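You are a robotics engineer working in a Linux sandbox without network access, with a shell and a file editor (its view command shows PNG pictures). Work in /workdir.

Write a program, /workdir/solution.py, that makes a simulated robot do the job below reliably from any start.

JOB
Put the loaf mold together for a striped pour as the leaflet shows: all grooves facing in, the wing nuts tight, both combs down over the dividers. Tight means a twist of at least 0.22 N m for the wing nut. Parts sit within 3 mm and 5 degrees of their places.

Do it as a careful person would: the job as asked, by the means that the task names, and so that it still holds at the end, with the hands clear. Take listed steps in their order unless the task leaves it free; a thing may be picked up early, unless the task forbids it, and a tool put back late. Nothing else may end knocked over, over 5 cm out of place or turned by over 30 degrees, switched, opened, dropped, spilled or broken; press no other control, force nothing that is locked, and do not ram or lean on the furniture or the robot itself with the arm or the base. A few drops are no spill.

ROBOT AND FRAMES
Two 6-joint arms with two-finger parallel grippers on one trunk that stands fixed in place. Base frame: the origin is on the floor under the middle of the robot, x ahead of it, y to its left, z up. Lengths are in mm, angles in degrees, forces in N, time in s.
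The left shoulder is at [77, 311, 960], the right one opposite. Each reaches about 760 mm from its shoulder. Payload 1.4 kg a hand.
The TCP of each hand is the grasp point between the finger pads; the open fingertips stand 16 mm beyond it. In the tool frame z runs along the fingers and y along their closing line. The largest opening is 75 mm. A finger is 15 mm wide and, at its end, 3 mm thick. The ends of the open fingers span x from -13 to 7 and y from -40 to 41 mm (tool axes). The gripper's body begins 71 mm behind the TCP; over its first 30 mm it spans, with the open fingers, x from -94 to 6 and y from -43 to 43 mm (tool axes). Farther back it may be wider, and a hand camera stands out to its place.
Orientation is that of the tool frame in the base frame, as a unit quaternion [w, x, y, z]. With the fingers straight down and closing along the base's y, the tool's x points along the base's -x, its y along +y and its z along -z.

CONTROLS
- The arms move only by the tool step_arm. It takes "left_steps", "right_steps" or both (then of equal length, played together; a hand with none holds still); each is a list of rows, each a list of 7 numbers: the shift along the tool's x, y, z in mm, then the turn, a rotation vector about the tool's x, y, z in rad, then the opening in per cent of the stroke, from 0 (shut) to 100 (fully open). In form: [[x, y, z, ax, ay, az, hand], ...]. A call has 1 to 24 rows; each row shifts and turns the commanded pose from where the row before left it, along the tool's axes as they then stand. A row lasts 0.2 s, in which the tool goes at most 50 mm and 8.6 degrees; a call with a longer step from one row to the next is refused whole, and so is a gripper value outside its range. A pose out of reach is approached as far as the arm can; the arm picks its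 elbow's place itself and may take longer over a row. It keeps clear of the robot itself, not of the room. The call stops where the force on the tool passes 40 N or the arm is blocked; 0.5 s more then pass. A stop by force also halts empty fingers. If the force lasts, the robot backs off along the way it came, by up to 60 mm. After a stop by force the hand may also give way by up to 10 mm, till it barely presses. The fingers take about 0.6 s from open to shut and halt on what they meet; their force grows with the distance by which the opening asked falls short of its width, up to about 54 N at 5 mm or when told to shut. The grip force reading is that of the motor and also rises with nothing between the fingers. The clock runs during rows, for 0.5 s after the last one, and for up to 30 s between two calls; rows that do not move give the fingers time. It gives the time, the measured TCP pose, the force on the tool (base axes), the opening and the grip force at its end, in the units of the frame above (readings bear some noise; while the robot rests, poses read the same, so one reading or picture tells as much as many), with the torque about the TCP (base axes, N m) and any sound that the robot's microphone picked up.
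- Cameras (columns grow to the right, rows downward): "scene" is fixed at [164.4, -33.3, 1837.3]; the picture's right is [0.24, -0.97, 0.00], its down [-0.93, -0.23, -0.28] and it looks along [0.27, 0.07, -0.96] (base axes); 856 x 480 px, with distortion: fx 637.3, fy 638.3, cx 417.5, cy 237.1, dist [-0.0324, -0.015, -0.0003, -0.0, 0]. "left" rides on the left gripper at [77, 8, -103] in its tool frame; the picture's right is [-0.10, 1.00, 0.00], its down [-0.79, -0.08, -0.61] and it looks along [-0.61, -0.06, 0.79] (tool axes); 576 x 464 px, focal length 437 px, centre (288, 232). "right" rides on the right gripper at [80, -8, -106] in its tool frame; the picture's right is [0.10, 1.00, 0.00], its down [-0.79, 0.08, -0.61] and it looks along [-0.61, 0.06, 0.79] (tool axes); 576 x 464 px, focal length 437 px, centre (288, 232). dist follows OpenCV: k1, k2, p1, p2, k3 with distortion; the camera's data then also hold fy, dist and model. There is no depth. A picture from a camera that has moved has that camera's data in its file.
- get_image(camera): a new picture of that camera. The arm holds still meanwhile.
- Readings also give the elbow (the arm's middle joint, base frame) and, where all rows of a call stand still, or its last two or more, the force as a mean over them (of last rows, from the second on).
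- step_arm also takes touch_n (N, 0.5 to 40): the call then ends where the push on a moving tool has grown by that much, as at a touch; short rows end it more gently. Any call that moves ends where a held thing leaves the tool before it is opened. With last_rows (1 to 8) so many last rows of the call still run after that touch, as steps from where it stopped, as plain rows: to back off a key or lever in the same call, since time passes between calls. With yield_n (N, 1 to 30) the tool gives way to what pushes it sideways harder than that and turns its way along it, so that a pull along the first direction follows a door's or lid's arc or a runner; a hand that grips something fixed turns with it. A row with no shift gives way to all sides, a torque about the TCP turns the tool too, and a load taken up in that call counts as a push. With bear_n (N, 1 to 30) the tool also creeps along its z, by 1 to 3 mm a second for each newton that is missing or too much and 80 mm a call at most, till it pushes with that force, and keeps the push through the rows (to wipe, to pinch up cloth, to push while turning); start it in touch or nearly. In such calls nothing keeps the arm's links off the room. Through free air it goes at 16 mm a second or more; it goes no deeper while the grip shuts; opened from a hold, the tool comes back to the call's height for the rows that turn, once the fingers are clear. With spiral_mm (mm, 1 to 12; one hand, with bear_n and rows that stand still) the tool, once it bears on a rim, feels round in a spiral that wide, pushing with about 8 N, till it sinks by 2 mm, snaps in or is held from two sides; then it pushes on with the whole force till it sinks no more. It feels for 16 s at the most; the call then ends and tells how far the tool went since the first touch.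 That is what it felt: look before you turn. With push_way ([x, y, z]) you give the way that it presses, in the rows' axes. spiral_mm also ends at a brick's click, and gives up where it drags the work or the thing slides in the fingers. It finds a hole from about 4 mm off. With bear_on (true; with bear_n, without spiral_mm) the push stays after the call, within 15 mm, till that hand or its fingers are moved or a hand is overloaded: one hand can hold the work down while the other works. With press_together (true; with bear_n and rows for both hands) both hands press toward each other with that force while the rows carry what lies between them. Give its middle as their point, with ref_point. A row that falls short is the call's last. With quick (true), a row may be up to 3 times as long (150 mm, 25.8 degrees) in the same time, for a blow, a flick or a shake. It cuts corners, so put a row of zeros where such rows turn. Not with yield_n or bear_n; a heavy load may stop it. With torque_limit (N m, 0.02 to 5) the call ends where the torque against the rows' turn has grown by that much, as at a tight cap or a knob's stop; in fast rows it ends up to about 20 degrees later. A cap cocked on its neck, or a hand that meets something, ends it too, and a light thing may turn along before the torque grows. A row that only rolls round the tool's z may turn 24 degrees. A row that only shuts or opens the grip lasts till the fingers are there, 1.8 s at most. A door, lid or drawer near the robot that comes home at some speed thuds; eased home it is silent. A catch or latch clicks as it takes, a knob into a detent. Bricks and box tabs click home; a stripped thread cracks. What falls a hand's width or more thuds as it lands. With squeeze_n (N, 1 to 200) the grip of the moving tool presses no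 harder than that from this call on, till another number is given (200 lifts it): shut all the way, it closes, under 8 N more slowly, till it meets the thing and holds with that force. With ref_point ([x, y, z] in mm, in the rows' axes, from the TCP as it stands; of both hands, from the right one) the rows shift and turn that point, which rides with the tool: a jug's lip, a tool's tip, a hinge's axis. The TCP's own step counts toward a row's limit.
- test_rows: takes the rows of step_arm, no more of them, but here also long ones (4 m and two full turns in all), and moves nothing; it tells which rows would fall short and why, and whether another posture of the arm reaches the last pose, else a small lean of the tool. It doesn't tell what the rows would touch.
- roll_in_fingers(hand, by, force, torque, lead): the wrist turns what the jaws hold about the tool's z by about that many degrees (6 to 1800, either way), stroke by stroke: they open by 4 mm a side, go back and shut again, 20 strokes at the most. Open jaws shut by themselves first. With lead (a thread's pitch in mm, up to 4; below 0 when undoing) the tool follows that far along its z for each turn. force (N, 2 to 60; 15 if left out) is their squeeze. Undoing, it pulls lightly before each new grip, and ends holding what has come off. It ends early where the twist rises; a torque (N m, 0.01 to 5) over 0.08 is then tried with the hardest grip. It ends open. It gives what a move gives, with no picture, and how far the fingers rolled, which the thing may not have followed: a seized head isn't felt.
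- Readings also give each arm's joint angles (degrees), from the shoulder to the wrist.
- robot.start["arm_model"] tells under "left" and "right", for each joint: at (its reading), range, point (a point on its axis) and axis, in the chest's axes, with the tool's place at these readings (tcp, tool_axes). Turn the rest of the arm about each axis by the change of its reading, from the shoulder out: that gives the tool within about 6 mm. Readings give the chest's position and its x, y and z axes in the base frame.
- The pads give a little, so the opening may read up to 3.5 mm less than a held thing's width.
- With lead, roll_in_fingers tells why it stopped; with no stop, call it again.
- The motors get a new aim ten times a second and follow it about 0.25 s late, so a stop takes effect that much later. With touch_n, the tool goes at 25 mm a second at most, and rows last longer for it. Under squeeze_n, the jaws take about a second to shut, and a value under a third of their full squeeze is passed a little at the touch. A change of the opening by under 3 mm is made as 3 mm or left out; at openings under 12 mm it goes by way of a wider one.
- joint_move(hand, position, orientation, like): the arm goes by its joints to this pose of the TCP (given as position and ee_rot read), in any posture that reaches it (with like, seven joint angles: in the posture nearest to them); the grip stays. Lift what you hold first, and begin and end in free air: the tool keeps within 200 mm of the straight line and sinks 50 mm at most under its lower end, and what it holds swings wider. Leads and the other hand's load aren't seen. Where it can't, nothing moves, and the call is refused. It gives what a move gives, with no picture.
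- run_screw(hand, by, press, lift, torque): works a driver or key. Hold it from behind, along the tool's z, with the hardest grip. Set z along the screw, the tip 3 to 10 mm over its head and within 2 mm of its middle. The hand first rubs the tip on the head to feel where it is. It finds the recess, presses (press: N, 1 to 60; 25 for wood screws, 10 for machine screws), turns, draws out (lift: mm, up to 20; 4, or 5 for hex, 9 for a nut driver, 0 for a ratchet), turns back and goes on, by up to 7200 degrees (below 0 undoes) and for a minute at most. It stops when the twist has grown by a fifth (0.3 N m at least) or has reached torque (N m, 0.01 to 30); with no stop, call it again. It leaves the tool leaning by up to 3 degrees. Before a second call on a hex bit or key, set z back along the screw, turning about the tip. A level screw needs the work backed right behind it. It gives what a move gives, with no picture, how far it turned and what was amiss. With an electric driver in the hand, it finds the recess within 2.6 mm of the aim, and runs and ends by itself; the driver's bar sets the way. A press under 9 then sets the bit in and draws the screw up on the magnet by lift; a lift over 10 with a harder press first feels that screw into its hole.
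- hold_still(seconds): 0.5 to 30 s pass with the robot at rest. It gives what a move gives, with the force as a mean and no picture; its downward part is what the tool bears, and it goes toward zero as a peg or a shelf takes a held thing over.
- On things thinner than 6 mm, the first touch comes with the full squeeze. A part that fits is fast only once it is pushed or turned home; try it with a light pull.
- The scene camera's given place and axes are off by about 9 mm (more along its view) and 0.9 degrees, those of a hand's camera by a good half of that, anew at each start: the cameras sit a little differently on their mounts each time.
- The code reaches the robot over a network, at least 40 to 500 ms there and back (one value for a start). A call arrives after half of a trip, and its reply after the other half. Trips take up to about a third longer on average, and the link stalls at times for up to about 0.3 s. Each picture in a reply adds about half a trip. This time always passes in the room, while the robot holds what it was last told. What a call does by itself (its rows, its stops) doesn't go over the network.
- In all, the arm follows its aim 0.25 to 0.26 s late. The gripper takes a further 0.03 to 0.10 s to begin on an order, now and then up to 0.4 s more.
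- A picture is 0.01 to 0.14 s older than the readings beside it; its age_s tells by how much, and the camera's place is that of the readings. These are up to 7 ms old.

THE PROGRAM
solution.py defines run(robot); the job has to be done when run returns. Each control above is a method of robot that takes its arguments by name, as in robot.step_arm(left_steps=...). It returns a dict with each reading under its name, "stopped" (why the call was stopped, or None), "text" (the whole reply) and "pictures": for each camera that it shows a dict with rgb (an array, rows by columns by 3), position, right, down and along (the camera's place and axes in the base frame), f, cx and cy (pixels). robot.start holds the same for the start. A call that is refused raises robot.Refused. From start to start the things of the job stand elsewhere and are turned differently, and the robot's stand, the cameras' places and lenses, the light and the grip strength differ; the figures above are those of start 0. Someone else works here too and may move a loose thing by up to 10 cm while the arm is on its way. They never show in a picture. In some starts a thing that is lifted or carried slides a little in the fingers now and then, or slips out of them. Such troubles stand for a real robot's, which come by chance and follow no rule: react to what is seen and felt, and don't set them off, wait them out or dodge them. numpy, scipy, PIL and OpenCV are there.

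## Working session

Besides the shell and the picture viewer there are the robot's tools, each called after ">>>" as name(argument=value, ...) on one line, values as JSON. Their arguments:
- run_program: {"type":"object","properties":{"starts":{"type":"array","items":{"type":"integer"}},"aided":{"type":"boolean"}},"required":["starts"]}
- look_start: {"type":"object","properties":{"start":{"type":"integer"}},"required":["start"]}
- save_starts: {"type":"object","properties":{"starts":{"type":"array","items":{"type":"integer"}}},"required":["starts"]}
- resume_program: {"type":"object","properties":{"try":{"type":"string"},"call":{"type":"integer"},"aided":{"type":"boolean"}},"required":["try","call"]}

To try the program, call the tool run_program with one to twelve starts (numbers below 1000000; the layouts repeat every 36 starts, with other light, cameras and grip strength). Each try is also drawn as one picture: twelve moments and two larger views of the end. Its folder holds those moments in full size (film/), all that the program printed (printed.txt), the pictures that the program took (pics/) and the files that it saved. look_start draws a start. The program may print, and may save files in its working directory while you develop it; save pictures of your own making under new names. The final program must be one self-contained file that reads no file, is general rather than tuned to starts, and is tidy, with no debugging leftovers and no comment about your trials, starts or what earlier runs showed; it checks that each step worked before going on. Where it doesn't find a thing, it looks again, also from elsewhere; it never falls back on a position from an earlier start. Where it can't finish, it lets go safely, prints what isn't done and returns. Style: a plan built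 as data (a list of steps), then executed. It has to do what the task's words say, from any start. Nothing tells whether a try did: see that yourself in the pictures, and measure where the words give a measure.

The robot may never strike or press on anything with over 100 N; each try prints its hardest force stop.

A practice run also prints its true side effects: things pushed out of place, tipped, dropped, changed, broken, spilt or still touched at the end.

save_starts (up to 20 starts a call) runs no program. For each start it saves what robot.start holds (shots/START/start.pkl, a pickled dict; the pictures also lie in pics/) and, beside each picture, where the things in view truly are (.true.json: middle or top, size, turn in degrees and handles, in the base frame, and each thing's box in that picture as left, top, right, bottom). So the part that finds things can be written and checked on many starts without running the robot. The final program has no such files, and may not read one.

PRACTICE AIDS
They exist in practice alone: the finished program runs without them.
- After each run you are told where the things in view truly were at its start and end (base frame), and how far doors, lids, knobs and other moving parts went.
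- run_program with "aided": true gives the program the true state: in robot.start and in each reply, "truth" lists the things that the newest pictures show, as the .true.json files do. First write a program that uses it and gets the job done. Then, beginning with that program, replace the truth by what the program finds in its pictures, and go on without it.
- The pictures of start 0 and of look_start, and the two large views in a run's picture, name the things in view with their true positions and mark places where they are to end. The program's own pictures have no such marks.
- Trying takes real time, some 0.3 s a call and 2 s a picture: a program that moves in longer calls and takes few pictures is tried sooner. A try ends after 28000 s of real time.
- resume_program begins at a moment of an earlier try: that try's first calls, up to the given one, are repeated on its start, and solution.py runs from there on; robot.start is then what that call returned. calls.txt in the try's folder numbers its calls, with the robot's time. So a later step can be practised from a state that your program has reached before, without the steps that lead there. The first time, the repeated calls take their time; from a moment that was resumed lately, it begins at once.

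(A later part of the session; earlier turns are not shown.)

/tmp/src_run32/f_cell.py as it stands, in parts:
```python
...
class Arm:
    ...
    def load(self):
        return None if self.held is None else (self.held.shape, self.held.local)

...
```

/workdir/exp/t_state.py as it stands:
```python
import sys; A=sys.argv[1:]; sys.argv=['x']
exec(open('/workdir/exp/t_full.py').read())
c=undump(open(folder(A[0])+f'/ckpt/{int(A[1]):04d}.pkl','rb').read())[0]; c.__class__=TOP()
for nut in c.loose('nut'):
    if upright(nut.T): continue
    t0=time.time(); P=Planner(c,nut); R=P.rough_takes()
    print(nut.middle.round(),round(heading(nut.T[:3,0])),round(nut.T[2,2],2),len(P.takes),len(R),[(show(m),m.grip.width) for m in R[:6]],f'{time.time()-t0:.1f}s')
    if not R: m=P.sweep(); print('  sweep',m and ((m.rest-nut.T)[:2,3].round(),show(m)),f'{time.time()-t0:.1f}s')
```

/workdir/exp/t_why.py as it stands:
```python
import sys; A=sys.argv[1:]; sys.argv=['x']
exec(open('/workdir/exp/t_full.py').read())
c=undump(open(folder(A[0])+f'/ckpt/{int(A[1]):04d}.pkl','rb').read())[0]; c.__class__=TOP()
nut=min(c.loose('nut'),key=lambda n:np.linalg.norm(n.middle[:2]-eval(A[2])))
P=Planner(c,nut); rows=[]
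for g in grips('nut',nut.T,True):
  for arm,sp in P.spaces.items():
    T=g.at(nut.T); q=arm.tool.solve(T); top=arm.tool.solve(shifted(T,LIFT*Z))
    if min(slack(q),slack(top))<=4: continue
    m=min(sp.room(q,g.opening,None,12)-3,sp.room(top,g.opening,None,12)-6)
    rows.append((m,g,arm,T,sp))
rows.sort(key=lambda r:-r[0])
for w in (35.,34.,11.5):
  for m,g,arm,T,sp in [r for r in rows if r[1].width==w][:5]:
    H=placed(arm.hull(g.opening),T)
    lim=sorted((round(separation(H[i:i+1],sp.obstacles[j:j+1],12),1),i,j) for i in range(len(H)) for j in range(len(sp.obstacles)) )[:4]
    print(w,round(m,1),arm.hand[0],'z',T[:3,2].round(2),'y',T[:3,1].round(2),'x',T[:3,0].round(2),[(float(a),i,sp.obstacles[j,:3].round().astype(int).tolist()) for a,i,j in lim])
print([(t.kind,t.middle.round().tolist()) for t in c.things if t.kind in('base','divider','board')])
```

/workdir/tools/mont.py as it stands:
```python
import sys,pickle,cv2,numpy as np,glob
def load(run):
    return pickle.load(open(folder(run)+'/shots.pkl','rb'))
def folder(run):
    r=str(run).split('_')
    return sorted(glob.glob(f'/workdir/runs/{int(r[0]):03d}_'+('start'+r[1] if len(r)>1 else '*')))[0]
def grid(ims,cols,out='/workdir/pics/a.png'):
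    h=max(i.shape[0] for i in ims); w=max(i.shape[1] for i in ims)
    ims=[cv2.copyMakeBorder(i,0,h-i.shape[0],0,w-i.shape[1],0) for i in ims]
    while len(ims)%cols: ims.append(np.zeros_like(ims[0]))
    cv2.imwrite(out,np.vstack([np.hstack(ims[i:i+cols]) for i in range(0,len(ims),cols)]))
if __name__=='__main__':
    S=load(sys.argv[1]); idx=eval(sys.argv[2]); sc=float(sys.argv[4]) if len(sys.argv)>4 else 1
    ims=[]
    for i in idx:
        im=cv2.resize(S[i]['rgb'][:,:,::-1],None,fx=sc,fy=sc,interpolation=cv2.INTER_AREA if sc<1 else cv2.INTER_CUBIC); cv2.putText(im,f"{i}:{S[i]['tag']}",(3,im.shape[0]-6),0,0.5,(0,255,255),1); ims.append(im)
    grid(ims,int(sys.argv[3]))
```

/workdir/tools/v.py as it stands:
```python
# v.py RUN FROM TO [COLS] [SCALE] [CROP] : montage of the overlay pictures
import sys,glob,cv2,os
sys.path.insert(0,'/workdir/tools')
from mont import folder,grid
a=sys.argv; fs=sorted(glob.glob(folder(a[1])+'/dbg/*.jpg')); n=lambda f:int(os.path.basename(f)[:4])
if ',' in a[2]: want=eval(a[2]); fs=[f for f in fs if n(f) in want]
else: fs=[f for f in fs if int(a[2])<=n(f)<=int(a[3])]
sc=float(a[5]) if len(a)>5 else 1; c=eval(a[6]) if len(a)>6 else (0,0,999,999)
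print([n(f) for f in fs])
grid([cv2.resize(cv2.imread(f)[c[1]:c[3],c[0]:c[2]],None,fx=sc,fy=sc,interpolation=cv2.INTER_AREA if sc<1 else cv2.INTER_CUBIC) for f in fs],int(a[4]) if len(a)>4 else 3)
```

View /workdir/runs/034_start144/film.png

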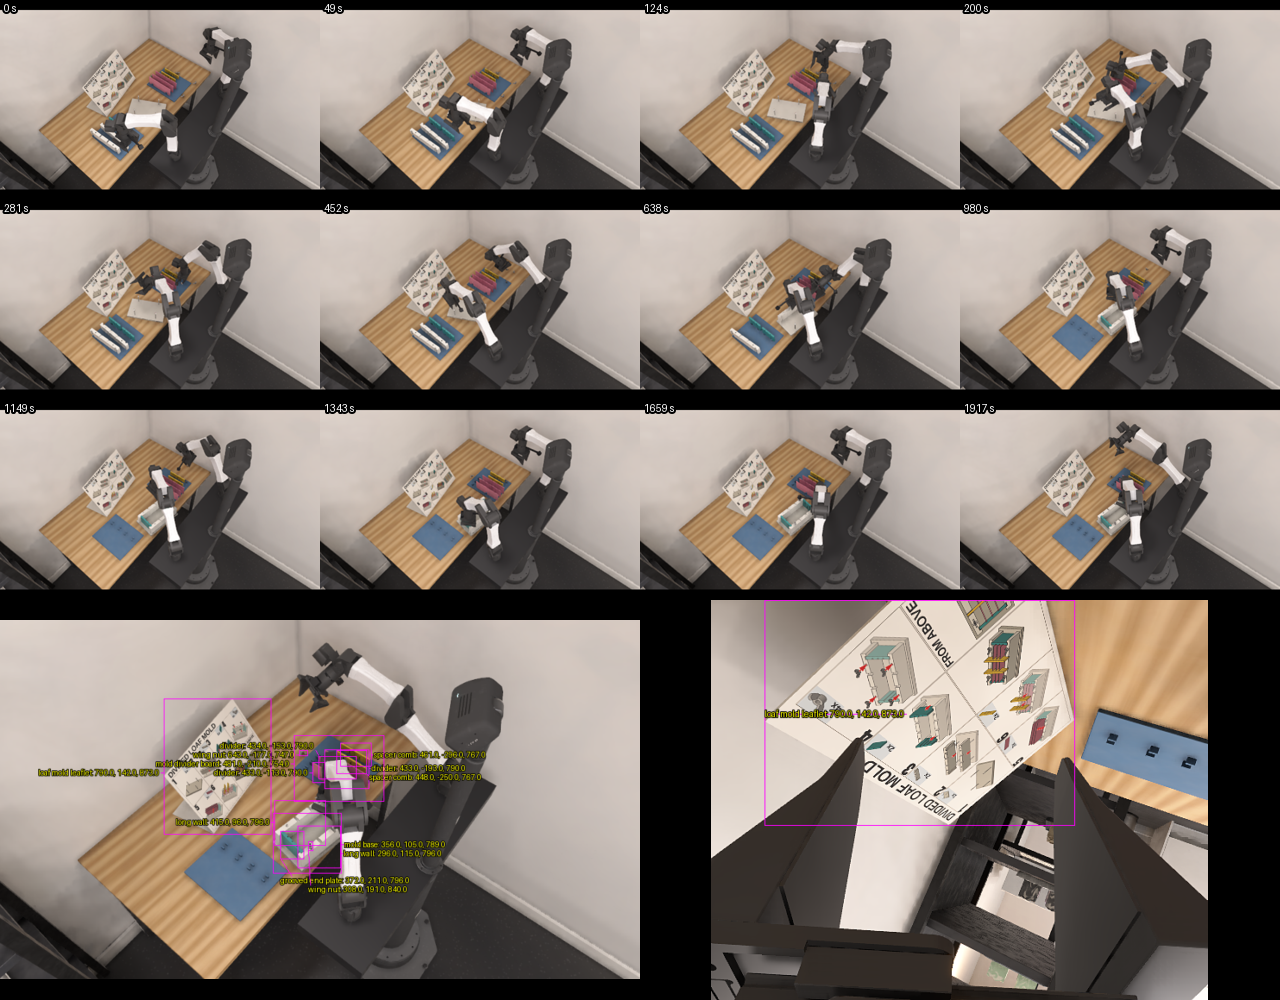

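```bash
cd /workdir && cat src/l_survey.py
```

```text
# ---------------------------------------------------------------- finding the parts

STOCK = {'base': 1, 'leaflet': 1, 'divider': 3, 'comb': 2, 'plate': 2, 'wall': 2, 'board': 2, 'nut': 4}
FITTED = {seat.kind for seat in SEATS}
CUBE = np.array([[x, y, z] for x in BOTH for y in BOTH for z in BOTH], float)
# Nothing on the table reaches above the first box; the others hold the leaflet and the room's wall until they are seen.
UNSEEN = np.array([[[170, -900, 700], [1200, 900, 870]], [[520, -900, 700], [1200, 900, 1030]], [[-FAR, -900, 0], [1200, -485, 2000]]], float)
# The strips in which the table's right and near edges are looked for.
TABLE_EDGES = np.array([[350, -590, TABLE], [260, -150, TABLE]])[:, None] + CUBE * np.array([[60, 90, 0], [70, 90, 0]])[:, None]
# The share of a thing that a picture has to show, and of that the share in its colour.
SHOWN = {'leaflet': 0.15, 'board': 0.25, 'nut': 0.7}
PRESENT = {'nut': 0.3, 'board': 0.5, 'leaflet': 0.5}
# The share of its outline that has to lie on edges of the picture.
SUPPORT = {'leaflet': 0.6, 'board': 0.75, 'nut': 0.84}
GUESSES = {'nut': 10, 'divider': 10}
# The area in square millimetres of a patch that is worth a closer look.
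PATCH = {'nut': (70, 900), 'base': (4000, 1e6), 'leaflet': (4000, 1e6), 'board': (4000, 1e6), 'wall': (1500, 1e6)}
# So many views of the base show an arm's errors well enough to place other things.
FIXES = 3
WITHIN_REACH = 680.0


def first_doubt(kind, T, scale=1.0):
    """How far a part may be from a guess at it; it may rest on a board or askew on its edge."""
    height, tilt = {'base': (0.3, 0.1), 'board': (0.3, 0.1), 'leaflet': (4, 2), 'nut': (4, 12)}.get(kind, (6, 1.5))
    mm, yaw = (3, 14) if kind == 'nut' else (9, 4)
    if kind in FITTED and np.abs(T[2, 1:3]).max() < 0.99:
        height, tilt = 8, max(tilt, 6)
    return spread([scale * mm, scale * mm, height], [tilt, tilt, math.sqrt(scale) * yaw], frame(T[:3, :3].T, SHAPES[kind].middle))


def confirmed(thing):
    votes = np.atleast_1d(thing.votes)
    return thing.sightings >= 2 and thing.ends.min() > 2 and (len(FLIPS[thing.kind]) == 1 or votes[0] - votes[1:].max() > 6)


def attitudes(kind):
    if kind == 'leaflet':
        return [turn(Z, 180) @ turn(X, -27)]
    return [np.eye(3)] if kind in ('base', 'board') else [np.eye(3), turn(X, 90)]


def silhouette(view, rows):
    """The pixels that these boxes cover."""
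    mask = np.zeros(view.size[::-1], np.uint8)
    for row in rows:
        corners = apply(inv(view.T), row[:3] + (CUBE * row[3:6]) @ row[6:].reshape(3, 3).T)
        if corners[:, 2].min() > 15:
            cv2.fillConvexPoly(mask, cv2.convexHull(view.pixels(corners).round().astype(np.int32)), 1)
    return mask


def cover(view, evidence, R, centres, half):
    """The evidence summed over the picture of a box, for many poses of it."""
    way = np.einsum('nji,nj->ni', R, view.T[:3, 3] - centres)
    area = 4 * half.prod() / half * np.abs(way) / np.linalg.norm(way, axis=1, keepdims=True) ** 3 * view.f.prod()
    k = np.arange(20)
    along, across = (k + 0.5) / 10 - 1, 2 * ((k * 0.382 + 0.2) % 1) - 1
    faces = np.array([[k ** 0, across, along], [along, k ** 0, across], [along, across, k ** 0]]).transpose(0, 2, 1) * half
    local = (faces * np.where(np.eye(3)[:, None], np.sign(way)[:, None, None], 1)).reshape(len(R), -1, 3)
    uv = view.project(centres[:, None] + local @ R.transpose(0, 2, 1))
    return ((lookup(evidence, uv) * view.inside(uv)).reshape(len(R), 3, -1).mean(-1) * area).sum(-1)


def propose(view, evidence, kind, attitude, floor, rng, levels=(0,), tumbled=False):
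    """Scores and poses at which a part covers the most of its colour and leaves the least around it.

    A candidate is a row of x, y, yaw, two tilts and a lift off the floor; the last three are 0 unless it has tumbled."""
    box = SHAPES[kind].boxes[0] if kind == 'base' else SHAPES[kind].bounds
    half, v, u = (box[1] - box[0]) / 2, *np.nonzero(evidence[::2, ::2] > 0.5)
    if len(u) < 12:
        return []
    rim = np.minimum(half[0] / 4, 12 * X + 6 * (np.abs(attitude[2]) < 0.9 + tumbled))
    free = np.array([half[0], half[0], 1.2, 2.0 * tumbled, 1.2 * tumbled, half[0] * tumbled])

    def poses(x):
        R = (Rotation.from_euler('z', x[:, 2:3]) * Rotation.from_rotvec(x[:, 3:] * [1, 1, 0])).as_matrix() @ attitude
        return R, np.column_stack([x[:, :2], floor(x[:, :2]) + np.abs(R[:, 2]) @ half + np.clip(x[:, 5], 0, MOLD[0, 1, 2])])

    def score(x):
        return 2 * cover(view, evidence, *poses(x), half) - cover(view, evidence, *poses(x), half + rim)

    pick, x = rng.integers(len(u), size=4000), rng.normal(0, 0.4, (4000, 6)) * free
    x[:, 2] = rng.uniform(0, math.pi, 4000)
    R = poses(x)[0]
    inside = np.einsum('nij,nj->ni', R, rng.uniform(-0.8, 0.8, (4000, 3)) * half)
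    heights = TABLE + rng.choice(levels, 4000) + np.abs(R[:, 2]) @ half + np.clip(x[:, 5], 0, MOLD[0, 1, 2]) + inside[:, 2]
    x[:, :2] = (view.on_level(2 * np.column_stack([u, v])[pick], heights[:, None]) - inside)[:, :2]
    rounds = [(300, 0.16), (200, 0.1), (120, 0.06), (80, 0.04), (50, 0.025), (30, 0.015)]
    for keep, size in sorted(rounds * (3 if tumbled else 1), reverse=True) + [(GUESSES.get(kind, 4) + 4 * tumbled, 0)]:
        scores = score(x)
        order = np.argsort(-scores)
        cells = np.floor(x[order, :5] / [0.3 * half[0], 0.3 * half[0], 0.3, 0.3, 0.3])
        order = order[np.sort(np.unique(cells, axis=0, return_index=True)[1])][:keep]
        x, scores = x[order], scores[order]
        if size:
            steps = rng.normal(size=(12, len(x), 6)) * free * size * rng.uniform(0.2, 1, (12, len(x), 1))
            x = np.vstack([x, *(x + steps)])
    return [(s, frame(R, centre - R @ box.mean(0))) for s, R, centre in zip(scores, *poses(x)) if s > 0]


def best_of(proposals):
    return [T for score, T in proposals if score > 0.3 * max(s for s, _ in proposals)]


def on_table(xy):
    return np.full(len(xy), TABLE)


class Surveyor(BaseMover):
    """Looks over the table until every part has been found."""

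    def missing(self):
        return [kind for kind, count in STOCK.items() if len(self.all(kind)) < count and not (kind == 'leaflet' and self.surveyed)]

    def robot_mask(self, arm, view):
        own = placed(arm.hull(arm.gap)[:2 * len(FINGER_SLABS) + 1], arm.T)
        return cv2.dilate(silhouette(view, np.vstack([own, self.other(arm).boxes(), placed(STAND, np.eye(4))])), np.ones((7, 7)))

    def mask_of(self, view, things):
        return silhouette(view, np.vstack([NO_BOXES] + [placed(thing.shape.hull, thing.T) for thing in things]))

    def evidence(self, view, hidden, kind):
        """Per pixel, how much speaks for an unknown thing of this kind, and how much against."""
        share, colour = view.share, SHAPES[kind].colour
        ground = share['wood'] + (0 if kind == 'board' else share['blue'])
        own = 1 - ground if kind == 'nut' else share['metal' if colour == 'white' else colour]
        neutral = colour in ('white', 'metal')
        known = [thing for thing in self.things if thing.kind == kind or (thing.kind != 'board' and (neutral or not self.surveyed))]
        taken = hidden | cv2.dilate(self.mask_of(view, known), np.ones((5, 5)))
        if neutral:
            v, u = np.mgrid[:view.size[1], :view.size[0]]
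            taken |= self.table.inset(view.on_level(np.stack([u, v], -1), TABLE)) < 0
        evidence = (own - ground * (0.5 if kind == 'nut' else 1)) * (1 - taken)
        return np.float32(evidence + (self.specks(view) * (1 - hidden) if kind == 'nut' and self.surveyed else 0))

    def specks(self, view):
        """On the white of the mold a nut shows only as a small dark patch."""
        grey, size = view.smooth.mean(-1) + 8, int(14 * view.f[0] / np.linalg.norm(view.T[:3, 3] - self.base.middle)) | 1
        dark = 1 - grey / cv2.morphologyEx(grey, cv2.MORPH_CLOSE, np.ones((size, size)))
        white = self.mask_of(view, [self.base, *self.seated('wall')])
        others = self.mask_of(view, [thing for thing in self.things if thing.shape.colour not in ('white', 'blue')])
        others |= silhouette(view, placed(self.base.shape.hull[1:], self.base.T))
        return (np.clip(dark / 0.25, 0, 1.1) - 0.1) * white * (1 - cv2.dilate(others, np.ones((5, 5))))

    def doubled(self, thing, T):
        """Another thing of its kind is believed to be at this very place."""
        return any(other is not thing and np.linalg.norm(other.middle - apply(T, thing.shape.middle)) < 12 for other in self.all(thing.kind))

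    def plausible(self, view, thing, found, solids):
        """The fit pins the thing down, covers its colour, and leaves it clear of everything that it does not fit into."""
        kind, shape, T = thing.kind, thing.shape, found.T
        doubt = np.linalg.inv(found.information + np.linalg.inv(first_doubt(kind, T)))
        others = [placed(t.shape.hull[:1], t.T) for t in self.things if t is not thing and (t.kind == 'board') == (kind == 'board')]
        colour, shown = presence(view, shape, T, solids)
        over_seat = self.seat_under(kind, T)[0]
        return (found.support > SUPPORT.get(kind, 0.8) and found.surprise < 60 and np.trace(doubt[:3, :3]) < 40
                and shown > (0.12 if over_seat else SHOWN.get(kind, 0.3 if self.surveyed else 0.5)) and colour > PRESENT.get(kind, 0.65)
                and not self.doubled(thing, T) and (over_seat or separation(placed(shape.hull[:1], T), np.vstack([NO_BOXES] + others)) > -4))

    def open_seats(self, kind):
        return [seat for seat in SEATS if seat.kind == kind and self.surveyed and not self.occupant(seat)]

    def seat_under(self, kind, T):
        """The open seat that a part at T stands in line with, that seat's pose, and the part's height above it."""
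        for seat in self.open_seats(kind):
            for pose in seat.poses:
                off = inv(self.base.T @ pose) @ T
                if np.linalg.norm(off[:2, 3]) < 4 and -THREAD - 2 < off[2, 3] < seat.entry + 2 and apart(off, np.eye(4))[1] < (12 if kind == 'nut' else 5):
                    return seat, pose, off[2, 3]
        return None, None, math.inf

    def adopt(self, thing):
        """A part that has dropped into an open seat stays there."""
        seat, pose, height = self.seat_under(thing.kind, thing.T)
        if height < 3 and thing.kind == 'nut':
            self.on_stud(thing, seat, heading(thing.T[:3, 0]), min(height, -0.5), spread([0.15, 0.15, 1], [0.3, 0.3, 10]))
        elif height < 3:
            self.settle_in(thing, seat, pose)

    def guesses(self, view, evidence, kind):
        """Poses worth fitting. A part that has gone missing may also be in a seat, on the mold, or lean on something."""
        fallen = self.surveyed and kind in FITTED
        floor, levels = self.floor if kind in FITTED else on_table, (0, BASE_THICK, WALL_TOP) if fallen else (0,)
        guesses = best_of([guess for attitude in attitudes(kind) for guess in propose(view, evidence, kind, attitude, floor, self.rng, levels)])
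        if fallen:
            guesses += best_of(propose(view, evidence, kind, turn(X, 90), floor if kind == 'nut' else on_table, self.rng, levels, True))
        flips = FLIPS[kind] + [flipped(kind, X)] * (kind == 'nut')
        seats = [shifted(self.base.T @ pose, height * Z) for seat in self.open_seats(kind) for pose in seat.poses[:12:2]
                 for height in ((-1, -6) if kind == 'nut' else range(0, int(seat.entry), 14))]
        return seats + [T @ flip for T in guesses for flip in flips if not upright(T) or upright(T @ flip)]

    def detect(self, view, hidden, kind):
        """Add one more thing of this kind if the view shows one."""
        shape, solids, guesses = SHAPES[kind], self.solids(), self.guesses(view, self.evidence(view, hidden, kind), kind)
        thing, fits = self.add(Thing(kind, np.eye(4)), np.eye(6)), []
        for pose in guesses:
            colour, shown = presence(view, shape, pose, solids)
            if shown < (0.1 if self.surveyed and kind != 'nut' else SHOWN.get(kind, 0.4)) or colour < 0.15:
                continue
            self.belief.put(thing, pose, None, first_doubt(kind, pose))
            trace = Trace(view, shape, pose, solids)
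            if trace.seen > 18:
                found = self.belief.measure(view, thing, solids, trace)[0]
                if found.seen > 18 and self.plausible(view, thing, found, solids):
                    fits.append((pose, found))
        if not fits:
            self.forget(thing)
            return False
        pose, found = max(fits, key=lambda fit: fit[1].seen * (fit[1].support - 0.6))
        self.belief.put(thing, pose, None, first_doubt(kind, pose, 15))
        self.belief.measure(view, thing, solids, Trace(view, shape, found.T, solids))[1]()
        self.count_sighting(view, thing)
        note('   found', kind, thing.middle, round(heading(thing.T[:3, 0])), round(thing.T[2, 2], 2), round(found.support, 2), round(found.seen), round(found.surprise))
        return True

    def note_clues(self, view, hidden, covered):
        """Keep the places at which the view shows an unexplained patch in the colour of a missing thing."""
        self.clues = [(kind, point) for kind, point in self.clues
                      if not (view.shows(point, 30) and lookup(covered, view.project(point[None]))[0] == 0)]
        for kind in self.missing():
            mask = cv2.morphologyEx(np.uint8(self.evidence(view, hidden, kind) > 0.5), cv2.MORPH_OPEN, np.ones((5, 5)))
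            _, _, stats, centres = cv2.connectedComponentsWithStats(mask)
            points = view.on_level(centres[1:], TABLE + min(40, SHAPES[kind].middle[2]))
            areas = stats[1:, 4] * (np.linalg.norm(points - view.T[:3, 3], axis=1) / view.f[0]) ** 2
            low, high = PATCH.get(kind, (400, 1e6))
            self.clues += [(kind, point) for point, area in zip(points, areas) if low < area < high and self.table.inset(point) > 0
                           and (kind == 'leaflet' or min(np.linalg.norm((point - shoulder(hand))[:2]) for hand in SIDE) < WITHIN_REACH)]

    def scan(self, arm):
        """Take a picture, drop what it belies and add what is new in it."""
        view = self.picture(arm)
        if len(arm.casts) < 4:
            self.check_mount(arm, view)
        for thing, found in self.regard(view).items():
            if found.good and found.support > SUPPORT.get(thing.kind, 0.8) - 0.1:
                self.count_sighting(view, thing)
                arm.fixes += thing.kind == 'base' and found.seen > 80
            elif found.seen > 20 and thing.sightings < 2:
                thing.misses += 1
            if not thing.parent and (thing.misses >= min(2, thing.sightings) or thing.ends.min() < -2.5 or self.doubled(thing, thing.T)):
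                note('   dropped', thing.kind, thing.middle)
                self.forget(thing)
        hidden = self.robot_mask(arm, view)
        for kind in STOCK if arm.fixes >= FIXES else ['base']:
            while kind in self.missing() and self.detect(view, hidden, kind):
                pass
        for thing in self.things:
            if not thing.parent and thing.sightings >= 2:
                self.adopt(thing)
        covered = hidden | self.mask_of(view, [thing for thing in self.things if thing.kind != 'board'])
        self.table.add(view, (4.0 if arm.fixes >= FIXES else 0.3) * (1 - covered))
        self.note_clues(view, hidden, covered)

    def coverage(self, arm, q, spots):
        """How well the arm's camera would show each spot from these joint readings."""
        T = arm.tool.place(q)
        arm.lens.camera = Thing('camera', T @ arm.camera.local)
        eye = arm.lens.T[:3, 3]
        solids = [(gripper_shape(STROKE), T), (gripper_shape(STROKE), self.other(arm).T)] + [(t.shape, t.T) for t in self.things if t.kind != 'board']
        shown = arm.lens.shows(spots, 20) & ~sight(spots, eye, solids)[0]
        return shown * np.minimum(1, (440 / np.linalg.norm(spots - eye, axis=1)) ** 3)

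    def move_to_see(self, spots, weights=None, arms=None, distance=(330, 460), rise=(50, 88)):
        """Take a free hand to a new place that shows the most of these spots. Gives its arm."""
        if weights is None:
            targets, weights = [spots.mean(0)] * 6, np.ones(len(spots))
        else:
            targets = spots[self.rng.choice(len(spots), 6, p=weights ** 3 / (weights ** 3).sum())]
        options = [(self.coverage(arm, q, spots) @ weights * self.rng.uniform(0.85, 1), arm, q) for arm in arms or self.arms.values() if not arm.held
                   for point in targets for q in self.viewpoints(arm, point, 3, distance=distance, rise=rise) if np.abs(q - arm.q).max() > 12]
        for _, arm, q in sorted(options, key=lambda option: -option[0])[:6]:
            try:
                self.travel(arm, q, STROKE)
            except NoWay:
                continue
            return arm
        if distance[1] < 560:
            return self.move_to_see(spots, weights, arms, (distance[0], distance[1] + 120), (25, 88))
        for arm in self.arms.values():
            self.park(arm)
        return min((arm for arm in arms or self.arms.values()), key=lambda arm: (bool(arm.held), np.linalg.norm(arm.T[:3, 3] - spots.mean(0))))

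    def examine(self, spots, weights=None, **choice):
        arm = self.move_to_see(spots, weights, **choice)
        self.scan(arm)
        return arm

    def examine_part(self, kind, spots):
        note('  examine', kind, spots.mean(0))
        if kind == 'leaflet':
            self.examine(spots, distance=(380, 560), rise=(30, 70))
        else:
            self.examine(spots, distance={'nut': (190, 330), 'plate': (240, 380), 'comb': (240, 380)}.get(kind, (300, 460)))

    def search(self, kinds=FITTED | {'base', 'board'}, around=None, views=45):
        """Follow clues and look over the table until these kinds are all found and confirmed."""
        x, y = np.meshgrid(np.arange(170, 720, 25), np.arange(-600, 720, 25))
        spots, tried = np.column_stack([x.ravel(), y.ravel(), np.full(x.size, TABLE + 5)]), []
        wanted = np.ones(len(spots)) if around is None else 0.02 + np.exp(-(np.linalg.norm(spots - around, axis=1) / 130) ** 2)
        for count in range(views):
            if not self.surveyed:
                self.unseen = self.unknown[[bool(set(self.missing()) - {'nut', 'leaflet'}), not self.all('leaflet'), True]]
            missing = [kind for kind in self.missing() if kind in kinds]
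            doubtful = [thing for thing in self.things if thing.kind in kinds and not thing.parent and not confirmed(thing)]
            clues = [(kind, point) for kind, point in self.clues[::-1] if kind in missing
                     and sum(k == kind and np.linalg.norm(p - point) < 50 for k, p in tried) < 2]
            if clues and count % 3:
                kind, point = min(clues, key=lambda clue: sum(k == clue[0] for k, _ in tried) + 2 * (clue[0] == 'nut'))
                tried.append((kind, point))
                self.examine_part(kind, point + CUBE * np.array([0.35, 0.35, 0]) * SHAPES[kind].bounds[1, 0] * 2 + 12 * Z)
            elif doubtful and (not missing or count % 3 == 2):
                thing = min(doubtful, key=lambda thing: sum(k is thing for k, _ in tried))
                tried.append((thing, thing.middle))
                self.examine_part(thing.kind, apply(thing.T, thing.shape.corners) + 2 * Z)
            elif missing:
                note('  cover', missing)
                arm = self.examine(spots, wanted * (self.table.inset(spots) > -40))
                wanted *= 1 - 0.75 * self.coverage(arm, arm.q, spots)
            else:
                break
        for thing in self.things:
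            self.ground(thing)
        if any(kind in kinds and kind != 'leaflet' for kind in self.missing()):
            raise Trouble('cannot find every ' + ', '.join(kind for kind in self.missing() if kind in kinds))

    def survey(self):
        """Find the base, learn both arms' errors on it, and then find everything else."""
        self.unseen, self.unknown = placed(UNSEEN, np.eye(4)), placed(UNSEEN, np.eye(4))
        for arm in self.arms.values():
            self.scan(arm)
        for arm in self.arms.values():
            self.park(arm)
        for _ in range(12):
            self.search(['base'], np.array([430, 0, TABLE]))
            arm = min(self.arms.values(), key=lambda arm: arm.fixes)
            if arm.fixes >= FIXES:
                break
            if self.other(arm).T[1, 3] * SIDE[arm.hand] < 250:
                self.park(self.other(arm))
            self.examine(apply(self.base.T, self.base.shape.corners) + 2 * Z, arms=[arm], rise=(45, 88))
        for edge in TABLE_EDGES:
            self.examine(edge, distance=(330, 520), rise=(40, 88))
        self.unknown[1, 0] += self.table.near - 140
        self.search()
        self.search(['leaflet'], np.array([self.table.near + 480, self.base.T[1, 3], TABLE]), 9)
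        leaflets = [placed(thing.shape.hull, thing.T) for thing in self.all('leaflet') if confirmed(thing)]
        self.fixtures += leaflets or [self.unknown[1:2]]
        self.unseen, self.surveyed = NO_BOXES, True
        self.mark_clips()
```

```bash
cd /workdir && python exp/t_state.py 34_128 976; python exp/t_why.py 34_128 976 '209,-322'; grep -h "REPORT" runs/03[2-4]_start*/notes.txt | cut -c1-200
```

```text
[ 213. -327.  747.] 2 -0.49 0 0 [] 4.4s
  sweep None 5.9s
35.0 -7.9 r z [-0.02  0.64 -0.77] y [1.   0.03 0.  ] x [-0.02  0.77  0.64] [(-3.9, 9, [371, -367, 740]), (-3.6, 14, [371, -367, 740]), (-3.4, 12, [371, -367, 740]), (-3.4, 13, [371, -367, 740])]
35.0 -8.1 r z [-0.02  0.57 -0.82] y [1.   0.03 0.  ] x [-0.03  0.82  0.57] [(-3.9, 9, [371, -367, 740]), (-1.9, 8, [46, 0, 852]), (-1.9, 18, [46, 0, 852]), (-1.6, 10, [371, -367, 740])]
35.0 -8.2 r z [-0.17 -0.01 -0.98] y [ 0.98  0.03 -0.17] x [-0.03  1.    0.  ] [(-5.2, 9, [371, -367, 740]), (0.1, 10, [371, -367, 740]), (2.7, 9, [512, -52, 706]), (5.7, 11, [371, -367, 740])]
35.0 -8.2 r z [-0.17 -0.01 -0.98] y [-0.98 -0.03  0.17] x [ 0.03 -1.   -0.  ] [(-5.2, 0, [371, -367, 740]), (0.1, 1, [371, -367, 740]), (2.7, 0, [512, -52, 706]), (5.3, 17, [46, 0, 852])]
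35.0 -8.2 r z [-0.01  0.47 -0.88] y [1.   0.03 0.  ] x [-0.03  0.88  0.47] [(-3.8, 9, [371, -367, 740]), (-2.2, 8, [46, 0, 852]), (-2.1, 18, [46, 0, 852]), (-0.7, 10, [371, -367, 740])]
11.5 -3.7 r z [-0.37  0.31 -0.88] y [-0.02  0.94  0.34] x [-0.93 -0.15  0.34] [(-0.7, 20, [46, 0, 852]), (3.0, 8, [323, -351, 758]), (6.9, 2, [371, -367, 740]), (9.5, 0, [512, -52, 706])]
11.5 -4.3 r z [-0.36  0.15 -0.92] y [-0.03  0.98  0.17] x [-0.93 -0.09  0.35] [(-1.3, 20, [46, 0, 852]), (6.1, 18, [396, -270, 791]), (8.9, 8, [323, -351, 758]), (9.7, 2, [371, -367, 740])]
11.5 -5.0 r z [-0.36 -0.01 -0.93] y [-0.03  1.   -0.  ] x [-0.93 -0.02  0.36] [(-1.9, 20, [46, 0, 852]), (-0.6, 18, [396, -270, 791]), (11.0, 19, [396, -270, 791]), (11.7, 17, [396, -270, 791])]
11.5 -5.5 r z [-0.37  0.46 -0.81] y [-0.02  0.87  0.5 ] x [-0.93 -0.2   0.31] [(-1.0, 8, [323, -351, 758]), (-0.2, 20, [46, 0, 852]), (4.1, 2, [371, -367, 740]), (5.3, 18, [323, -351, 758])]
11.5 -5.7 r z [-0.47  0.14 -0.87] y [-0.03  0.98  0.17] x [-0.88 -0.1   0.46] [(-2.7, 8, [323, -351, 758]), (3.0, 18, [323, -351, 758]), (3.0, 18, [396, -270, 791]), (4.2, 18, [457, -310, 791])]
[('base', [351.0, -33.0, 789.0]), ('divider', [471.0, -350.0, 791.0]), ('divider', [457.0, -310.0, 791.0]), ('divider', [396.0, -270.0, 791.0]), ('board', [371.0, -367.0, 744.0]), ('board', [373.0, 275.0, 744.0])]
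[61] REPORT [off 8] wall:1/6 NO-divider[ 447. -206.] +divider[ 448. -247.] +leaflet[704.  38.] table 222.5,-592.5
[67] REPORT [off 9] +nut[291.  -1.] table 272.5,-647.5
[69] REPORT [off 15] table 332.5,-627.5
[66] REPORT [off 13] +leaflet[791. -35.] table 317.5,-637.5
[46] REPORT [off 5] +leaflet[730.  25.] table 232.5,-587.5
[69] REPORT [off 10] +leaflet[625. -34.] table 172.5,-632.5
[80] REPORT [off 8] +leaflet[ 776. -118.] table 282.5,-687.5
[72] REPORT [off 16] table 292.5,-582.5
[100] REPORT [off 10] NO-divider[ 392. -268.] nut:1/29 nut:1/30 +divider[ 391. -350.] +leaflet[628. -99.] table 172.5,-692.5
[55] REPORT [off 11] +leaflet[811.  91.] table 327.5,-527.5
[67] REPORT [off 4] table 227.5,-637.5
[47] REPORT [off 6] +leaflet[821. 132.] table 327.5,-532.5
[72] REPORT [off 2] +leaflet[634. -39.] table 182.5,-637.5
[80] REPORT [off 8] +leaflet[633. -98.] table 177.5,-697.5
[56] REPORT [off 17] +leaflet[662. 164.] table 162.5,-492.5
[55] REPORT [off 1] +leaflet[660. -84.] table 182.5,-637.5
[66] REPORT [off 7] wall:2/6 +leaflet[833. -21.] table 332.5,-622.5
[77] REPORT [off 7] +nut[263.  71.] table 232.5,-587.5
[73] REPORT [off 21] table 262.5,-632.5
[56] REPORT [off 2] +nut[ 199. -115.] +leaflet[662. 115.] table 182.5,-592.5
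[67] REPORT [off 16] wall:1/6 nut:1/31 +leaflet[728. -46.] table 227.5,-682.5
[75] REPORT [off 12] +leaflet[783. -14.] table 327.5,-597.5
[55] REPORT [off 7] +leaflet[726.  43.] table 237.5,-537.5
[91] REPORT [off 11] table 267.5,-532.5
```

```bash
cd /workdir && cat tools/slips.py; for r in 28 29 30 31 32 33 34; do ls -d runs/0${r}_* 2>/dev/null | tr '\n' ' '; echo; done; grep -h "TROUBLE" runs/03[2-4]_start*/notes.txt | sed 's/^\[[0-9]*\] //' | cut -c1-60 | sort | uniq -c | sort -rn
```

```text
import sys,glob,re
for f in sorted(glob.glob(f'/workdir/runs/{sys.argv[1]}_start*/replies.txt')):
    notes=open(f.replace('replies','notes')).read().split('\n'); takes=[(int(l[1:l.index(']')]),l.split()[2]) for l in notes if ' TAKE ' in l]
    out=[]
    for b in open(f).read().split('#')[1:]:
        m=re.search(r'\((\w+) hand\): the held thing left',b)
        if m:
            h=m.group(1); g=lambda k:re.search(h+'_'+k+r': (.*)',b).group(1); n=int(b.split()[0]); k=[t for t in takes if t[0]<n]
            out.append(f"   [{n}] take {len(k)} {k[-1][1] if k else ''} {re.search(r't: (.*)',b).group(1)}s {g('position')} gap {g('finger_gap')} g {g('grasp_force')} {'thud' if 'thud' in b else ''} {b.split('{')[1].split('}')[0]} {re.search(r'row [0-9]+',b).group(0)}")
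    print(f.split('/')[-2],'takes',len(takes)); print('\n'.join(out))
runs/028_start39 runs/028_start41 runs/028_start42 runs/028_start46 runs/028_start53 runs/028_start62 
runs/029_start108 runs/029_start109 runs/029_start110 runs/029_start111 runs/029_start112 runs/029_start113 runs/029_start114 runs/029_start115 runs/029_start116 runs/029_start117 runs/029_start118 runs/029_start119 
runs/030_start113 runs/030_start117 
runs/031_start117 
runs/032_start120 runs/032_start121 runs/032_start122 runs/032_start123 runs/032_start124 runs/032_start125 runs/032_start126 runs/032_start127 runs/032_start128 runs/032_start129 runs/032_start130 runs/032_start131 
runs/033_start17 
runs/034_start125 runs/034_start128 runs/034_start132 runs/034_start133 runs/034_start134 runs/034_start135 runs/034_start136 runs/034_start138 runs/034_start140 runs/034_start141 runs/034_start142 runs/034_start144 
     37 TROUBLE no nut can be taken hold of
     31 TROUBLE lost sight of a nut
      9 TROUBLE a nut does not take on its thread
      8 TROUBLE missed the grip on a divider
      7 TROUBLE the hand is blocked at a nut
      4 TROUBLE lost sight of a plate
      3 TROUBLE missed the grip on a nut
      2 TROUBLE a straight move leads out of reach
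      1 TROUBLE the right arm stopped: stopped in row 2 (right hand)
      1 TROUBLE lost sight of a wall
      1 TROUBLE lost sight of a divider
      1 TROUBLE lost sight of a comb
      1 TROUBLE cannot get hold of the wings of a nut
      1 TROUBLE cannot find every nut
      1 TROUBLE cannot find every divider
      1 TROUBLE a plate does not go in
```

```bash
cd /workdir && for r in 28 29 31 32 33 34; do python tools/slips.py $r 2>&1 | cut -c1-170; done | head -70
```

```text
(no output)
```

```bash
cd /workdir && for r in 028 029 032 034; do python tools/slips.py $r 2>&1 | cut -c1-150 | grep -v "^$" | awk '/takes/{t+=$3; n++; next} {print $0} END{print "starts",n,"takes",t}'; done | sed 's/{.*//' | cut -c1-130 | head -70; grep -h "TAKE" runs/0{28,29,32,34}_start*/notes.txt | awk '{print $3}' | sort | uniq -c
```

```text
   [182] take 5 nut 422.9s [395.9, -497.3, 767.1] gap 9.4 g 12.0  'right_steps': 4 row 4
   [909] take 16 nut 1806.2s [326.5, -520.5, 803.5] gap 0.0 g 30.0  'right_steps': 16 row 16
   [525] take 10 nut 1041.3s [478.3, 197.1, 852.7] gap 22.6 g 21.0  'left_steps': 22, 'torque_limit': 0.25 row 12
   [95] take 1 nut 232.2s [345.2, -494.8, 802.4] gap 11.5 g 0.1 thud 'right_steps': 5 row 5
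   [177] take 5 nut 362.8s [376.1, -317.2, 771.0] gap 19.1 g 0.0  'right_steps': 4 row 4
   [213] take 7 nut 425.0s [318.8, -449.0, 761.6] gap 9.4 g 22.2  'right_steps': 6, 'squeeze_n': 18 row 5
   [124] take 4 nut 279.4s [274.8, 519.6, 793.3] gap 4.1 g 0.0  'left_steps': 12 row 5
   [95] take 2 nut 248.2s [397.2, -265.0, 799.5] gap 1.1 g 0.1  'right_steps': 6 row 5
   [209] take 3 nut 523.8s [414.7, -502.7, 821.9] gap 0.0 g 12.5  'right_steps': 17 row 10
   [467] take 9 plate 1001.5s [430.1, 88.3, 932.4] gap 0.0 g 38.4 thud 'left_steps': 15 row 8
starts 6 takes 93
   [135] take 3 nut 355.3s [290.9, -378.0, 763.7] gap 22.1 g 0.0  'right_steps': 4 row 4
   [50] take 1 nut 137.2s [317.0, -480.2, 758.6] gap 16.0 g 0.1  'right_steps': 6, 'squeeze_n': 18 row 3
   [98] take 4 nut 224.7s [224.3, -233.3, 881.0] gap 0.0 g 13.2 thud 'right_steps': 24 row 6
   [211] take 9 nut 444.3s [282.9, -383.6, 801.0] gap 3.2 g 0.1  'right_steps': 6 row 5
   [198] take 6 nut 419.7s [530.6, -371.7, 804.7] gap 19.5 g 0.0  'right_steps': 13 row 13
starts 12 takes 138
   [77] take 1 nut 191.1s [303.1, -151.7, 803.4] gap 25.0 g 0.1  'right_steps': 6 row 6
   [163] take 5 nut 318.9s [413.4, -462.1, 759.0] gap 13.4 g 15.9  'right_steps': 1 row 1
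   [78] take 1 nut 200.5s [388.0, -375.9, 813.5] gap 0.0 g 43.4  'right_steps': 13 row 7
   [142] take 4 nut 374.8s [274.3, -480.8, 759.5] gap 14.2 g 8.9  'right_steps': 3 row 3
   [162] take 5 nut 349.9s [367.6, -410.9, 770.9] gap 0.0 g 40.6  'right_steps': 6 row 3
   [200] take 7 nut 420.8s [437.1, -478.7, 799.5] gap 0.0 g 11.4  'right_steps': 6 row 6
   [219] take 8 nut 453.2s [371.0, -413.6, 798.3] gap 24.7 g 0.0  'right_steps': 6 row 6
   [308] take 8 wall 635.5s [409.6, 363.8, 859.8] gap 0.0 g 38.3  'left_steps': 7 row 6
   [402] take 11 plate 780.0s [309.3, 288.4, 871.8] gap 0.0 g 34.6  'left_steps': 14 row 6
   [354] take 11 plate 562.0s [464.7, 443.1, 847.6] gap 0.0 g 41.9  'left_steps': 7 row 6
   [461] take 15 nut 729.0s [438.4, -411.5, 884.6] gap 0.0 g 16.1  'right_steps': 20 row 5
   [660] take 18 nut 1113.1s [291.3, 39.7, 858.9] gap 13.2 g 26.7  'right_steps': 18 row 6
   [1256] take 26 comb 2042.2s [486.2, 470.6, 845.8] gap 0.0 g 38.9  'left_steps': 7 row 7
starts 12 takes 286
   [81] take 1 nut 243.0s [308.5, -420.8, 762.3] gap 13.2 g 14.3  'right_steps': 6, 'squeeze_n': 18 row 6
   [983] take 16 nut 2010.9s [410.2, 45.3, 855.9] gap 22.1 g 29.7  'left_steps': 22, 'torque_limit': 0.25 row 13
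   [468] take 14 plate 901.1s [311.4, 229.8, 855.4] gap 0.0 g 34.0  'left_steps': 7 row 7
   [163] take 6 nut 385.3s [451.8, -324.7, 804.5] gap 0.0 g 44.3  'left_steps': 1 row 1
   [246] take 10 nut 544.8s [340.2, -321.9, 781.5] gap 19.1 g 0.0  'right_steps': 6 row 4
   [270] take 11 nut 601.8s [326.8, -410.0, 760.6] gap 10.2 g 0.0  'right_steps': 4 row 4
   [368] take 17 nut 809.0s [208.9, 35.4, 790.2] gap 18.4 g 0.0  'right_steps': 6 row 4
   [458] take 21 nut 946.2s [523.4, 268.4, 798.6] gap 0.0 g 42.3  'left_steps': 10 row 3
   [515] take 23 nut 1059.2s [542.0, 148.2, 793.7] gap 18.4 g 0.1  'left_steps': 6 row 5
   [189] take 6 nut 386.6s [442.0, -75.0, 828.1] gap 0.0 g 38.2  'left_steps': 1, 'right_steps': 1 row 1
   [918] take 17 nut 1746.4s [454.2, 50.5, 876.4] gap 0.0 g 11.6  'right_steps': 24 row 6
   [967] take 19 nut 1602.0s [277.3, -33.4, 850.9] gap 22.4 g 25.5  'left_steps': 22, 'torque_limit': 0.25 row 20
   [86] take 1 nut 241.1s [384.8, -43.9, 900.2] gap 18.2 g 0.0  'right_steps': 24 row 9
   [426] take 13 plate 790.9s [450.8, 324.5, 902.4] gap 0.0 g 41.0  'left_steps': 19 row 11
   [1210] take 23 divider 2219.4s [429.5, -200.9, 964.8] gap 0.0 g 38.2 thud 'right_steps': 18 row 7
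   [959] take 18 nut 1609.7s [570.8, -401.1, 842.9] gap 0.2 g 0.1  'right_steps': 24 row 4
   [164] take 6 nut 378.8s [326.4, -291.7, 786.0] gap 12.7 g 0.1  'right_steps': 6 row 3
starts 12 takes 306
     70 comb
     83 divider
    497 nut
     96 plate
     77 wall
```

```bash
cd /workdir && tools/m 34_144 60 91 | grep -v votes | cut -c1-150 | tail -32; python tools/v.py 34_144 70 91 4 0.55; python - <<'E'
import json,glob
for s in range(36):
    ts={}
    for f in glob.glob(f'/workdir/shots/{s}/pics/*.true.json'):
        d=json.load(open(f))
        for t in (d if isinstance(d,list) else d.get('things',d.get('truth'))):
            ts.setdefault(t['name'],t)
    l=[t for n,t in ts.items() if 'leaflet' in n]; b=[t for n,t in ts.items() if 'mold base' in n]
    print(s, l and (l[0]['centre'],l[0]['yaw'],l[0]['size']), b and b[0]['centre'][:2],end=' | ' if s%2==0 else '\n')
E
```

```text
[60] examine nut [ 444.23 -118.45 761.6 ]
[62] examine nut [ 631.8 -168.87 761.6 ]
[65] found nut [ 631.64 -181.83 745.65] 69 -0.04 0.96 39 2
[65] cover ['nut']
[67] examine nut [ 309.25 -348.35 761.6 ]
[69] found nut [ 308.55 -346.85 748.7 ] 76 -0.07 0.99 45 1
[69] examine nut [ 483.55 -350.25 749.06]
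[71] examine nut [ 631.39 -182. 747.64]
[73] cover ['leaflet']
[75] examine leaflet [719.65 137.81 792. ]
[77] examine leaflet [737.38 172.89 792. ]
[79] cover ['leaflet']
[81] examine leaflet [695.28 82.22 792. ]
[83] examine leaflet [745.55 192.88 792. ]
[85] cover ['leaflet']
[87] examine leaflet [795.35 -36.84 792. ]
[89] examine leaflet [769.42 60.66 792. ]
[91] REPORT [off 11] table 267.5,-532.5
[91] STEP 1 stand up the wing nuts cpu 78
[91] TAKE nut right [ 312.28 -176.2 748. ] lean 14 [ 0. -1. 0.03] 11.5
[71, 73, 75, 77, 79, 81, 83, 85, 87, 89, 91]
0 [] [456.0, 103.0] | 1 [] [458.0, -57.0]
2 ([672.0, 137.0, 873.0], -85.0, [420.0, 193.0, 265.0]) [414.0, 138.0] | 3 [] [465.0, -25.0]
4 [] [502.0, 29.0] | 5 [] [514.0, 127.0]
6 [] [434.0, 97.0] | 7 [] [436.0, 16.0]
8 [] [439.0, 12.0] | 9 [] [427.0, 71.0]
10 [] [545.0, 28.0] | 11 [] [560.0, 113.0]
12 [] [474.0, 24.0] | 13 [] [487.0, -9.0]
14 [] [570.0, -5.0] | 15 [] [565.0, 15.0]
16 [] [400.0, 50.0] | 17 [] [413.0, -24.0]
18 [] [521.0, -70.0] | 19 [] [530.0, 30.0]
20 [] [368.0, -28.0] | 21 [] [528.0, 80.0]
22 [] [418.0, -36.0] | 23 [] [555.0, 90.0]
24 [] [387.0, 134.0] | 25 [] [366.0, -38.0]
26 [] [581.0, -12.0] | 27 [] [464.0, 43.0]
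28 [] [482.0, 30.0] | 29 [] [362.0, -51.0]
30 [] [360.0, 43.0] | 31 [] [470.0, 86.0]
32 [] [508.0, -34.0] | 33 [] [508.0, 33.0]
34 [] [462.0, 82.0] | 35 [] [514.0, 71.0]
```

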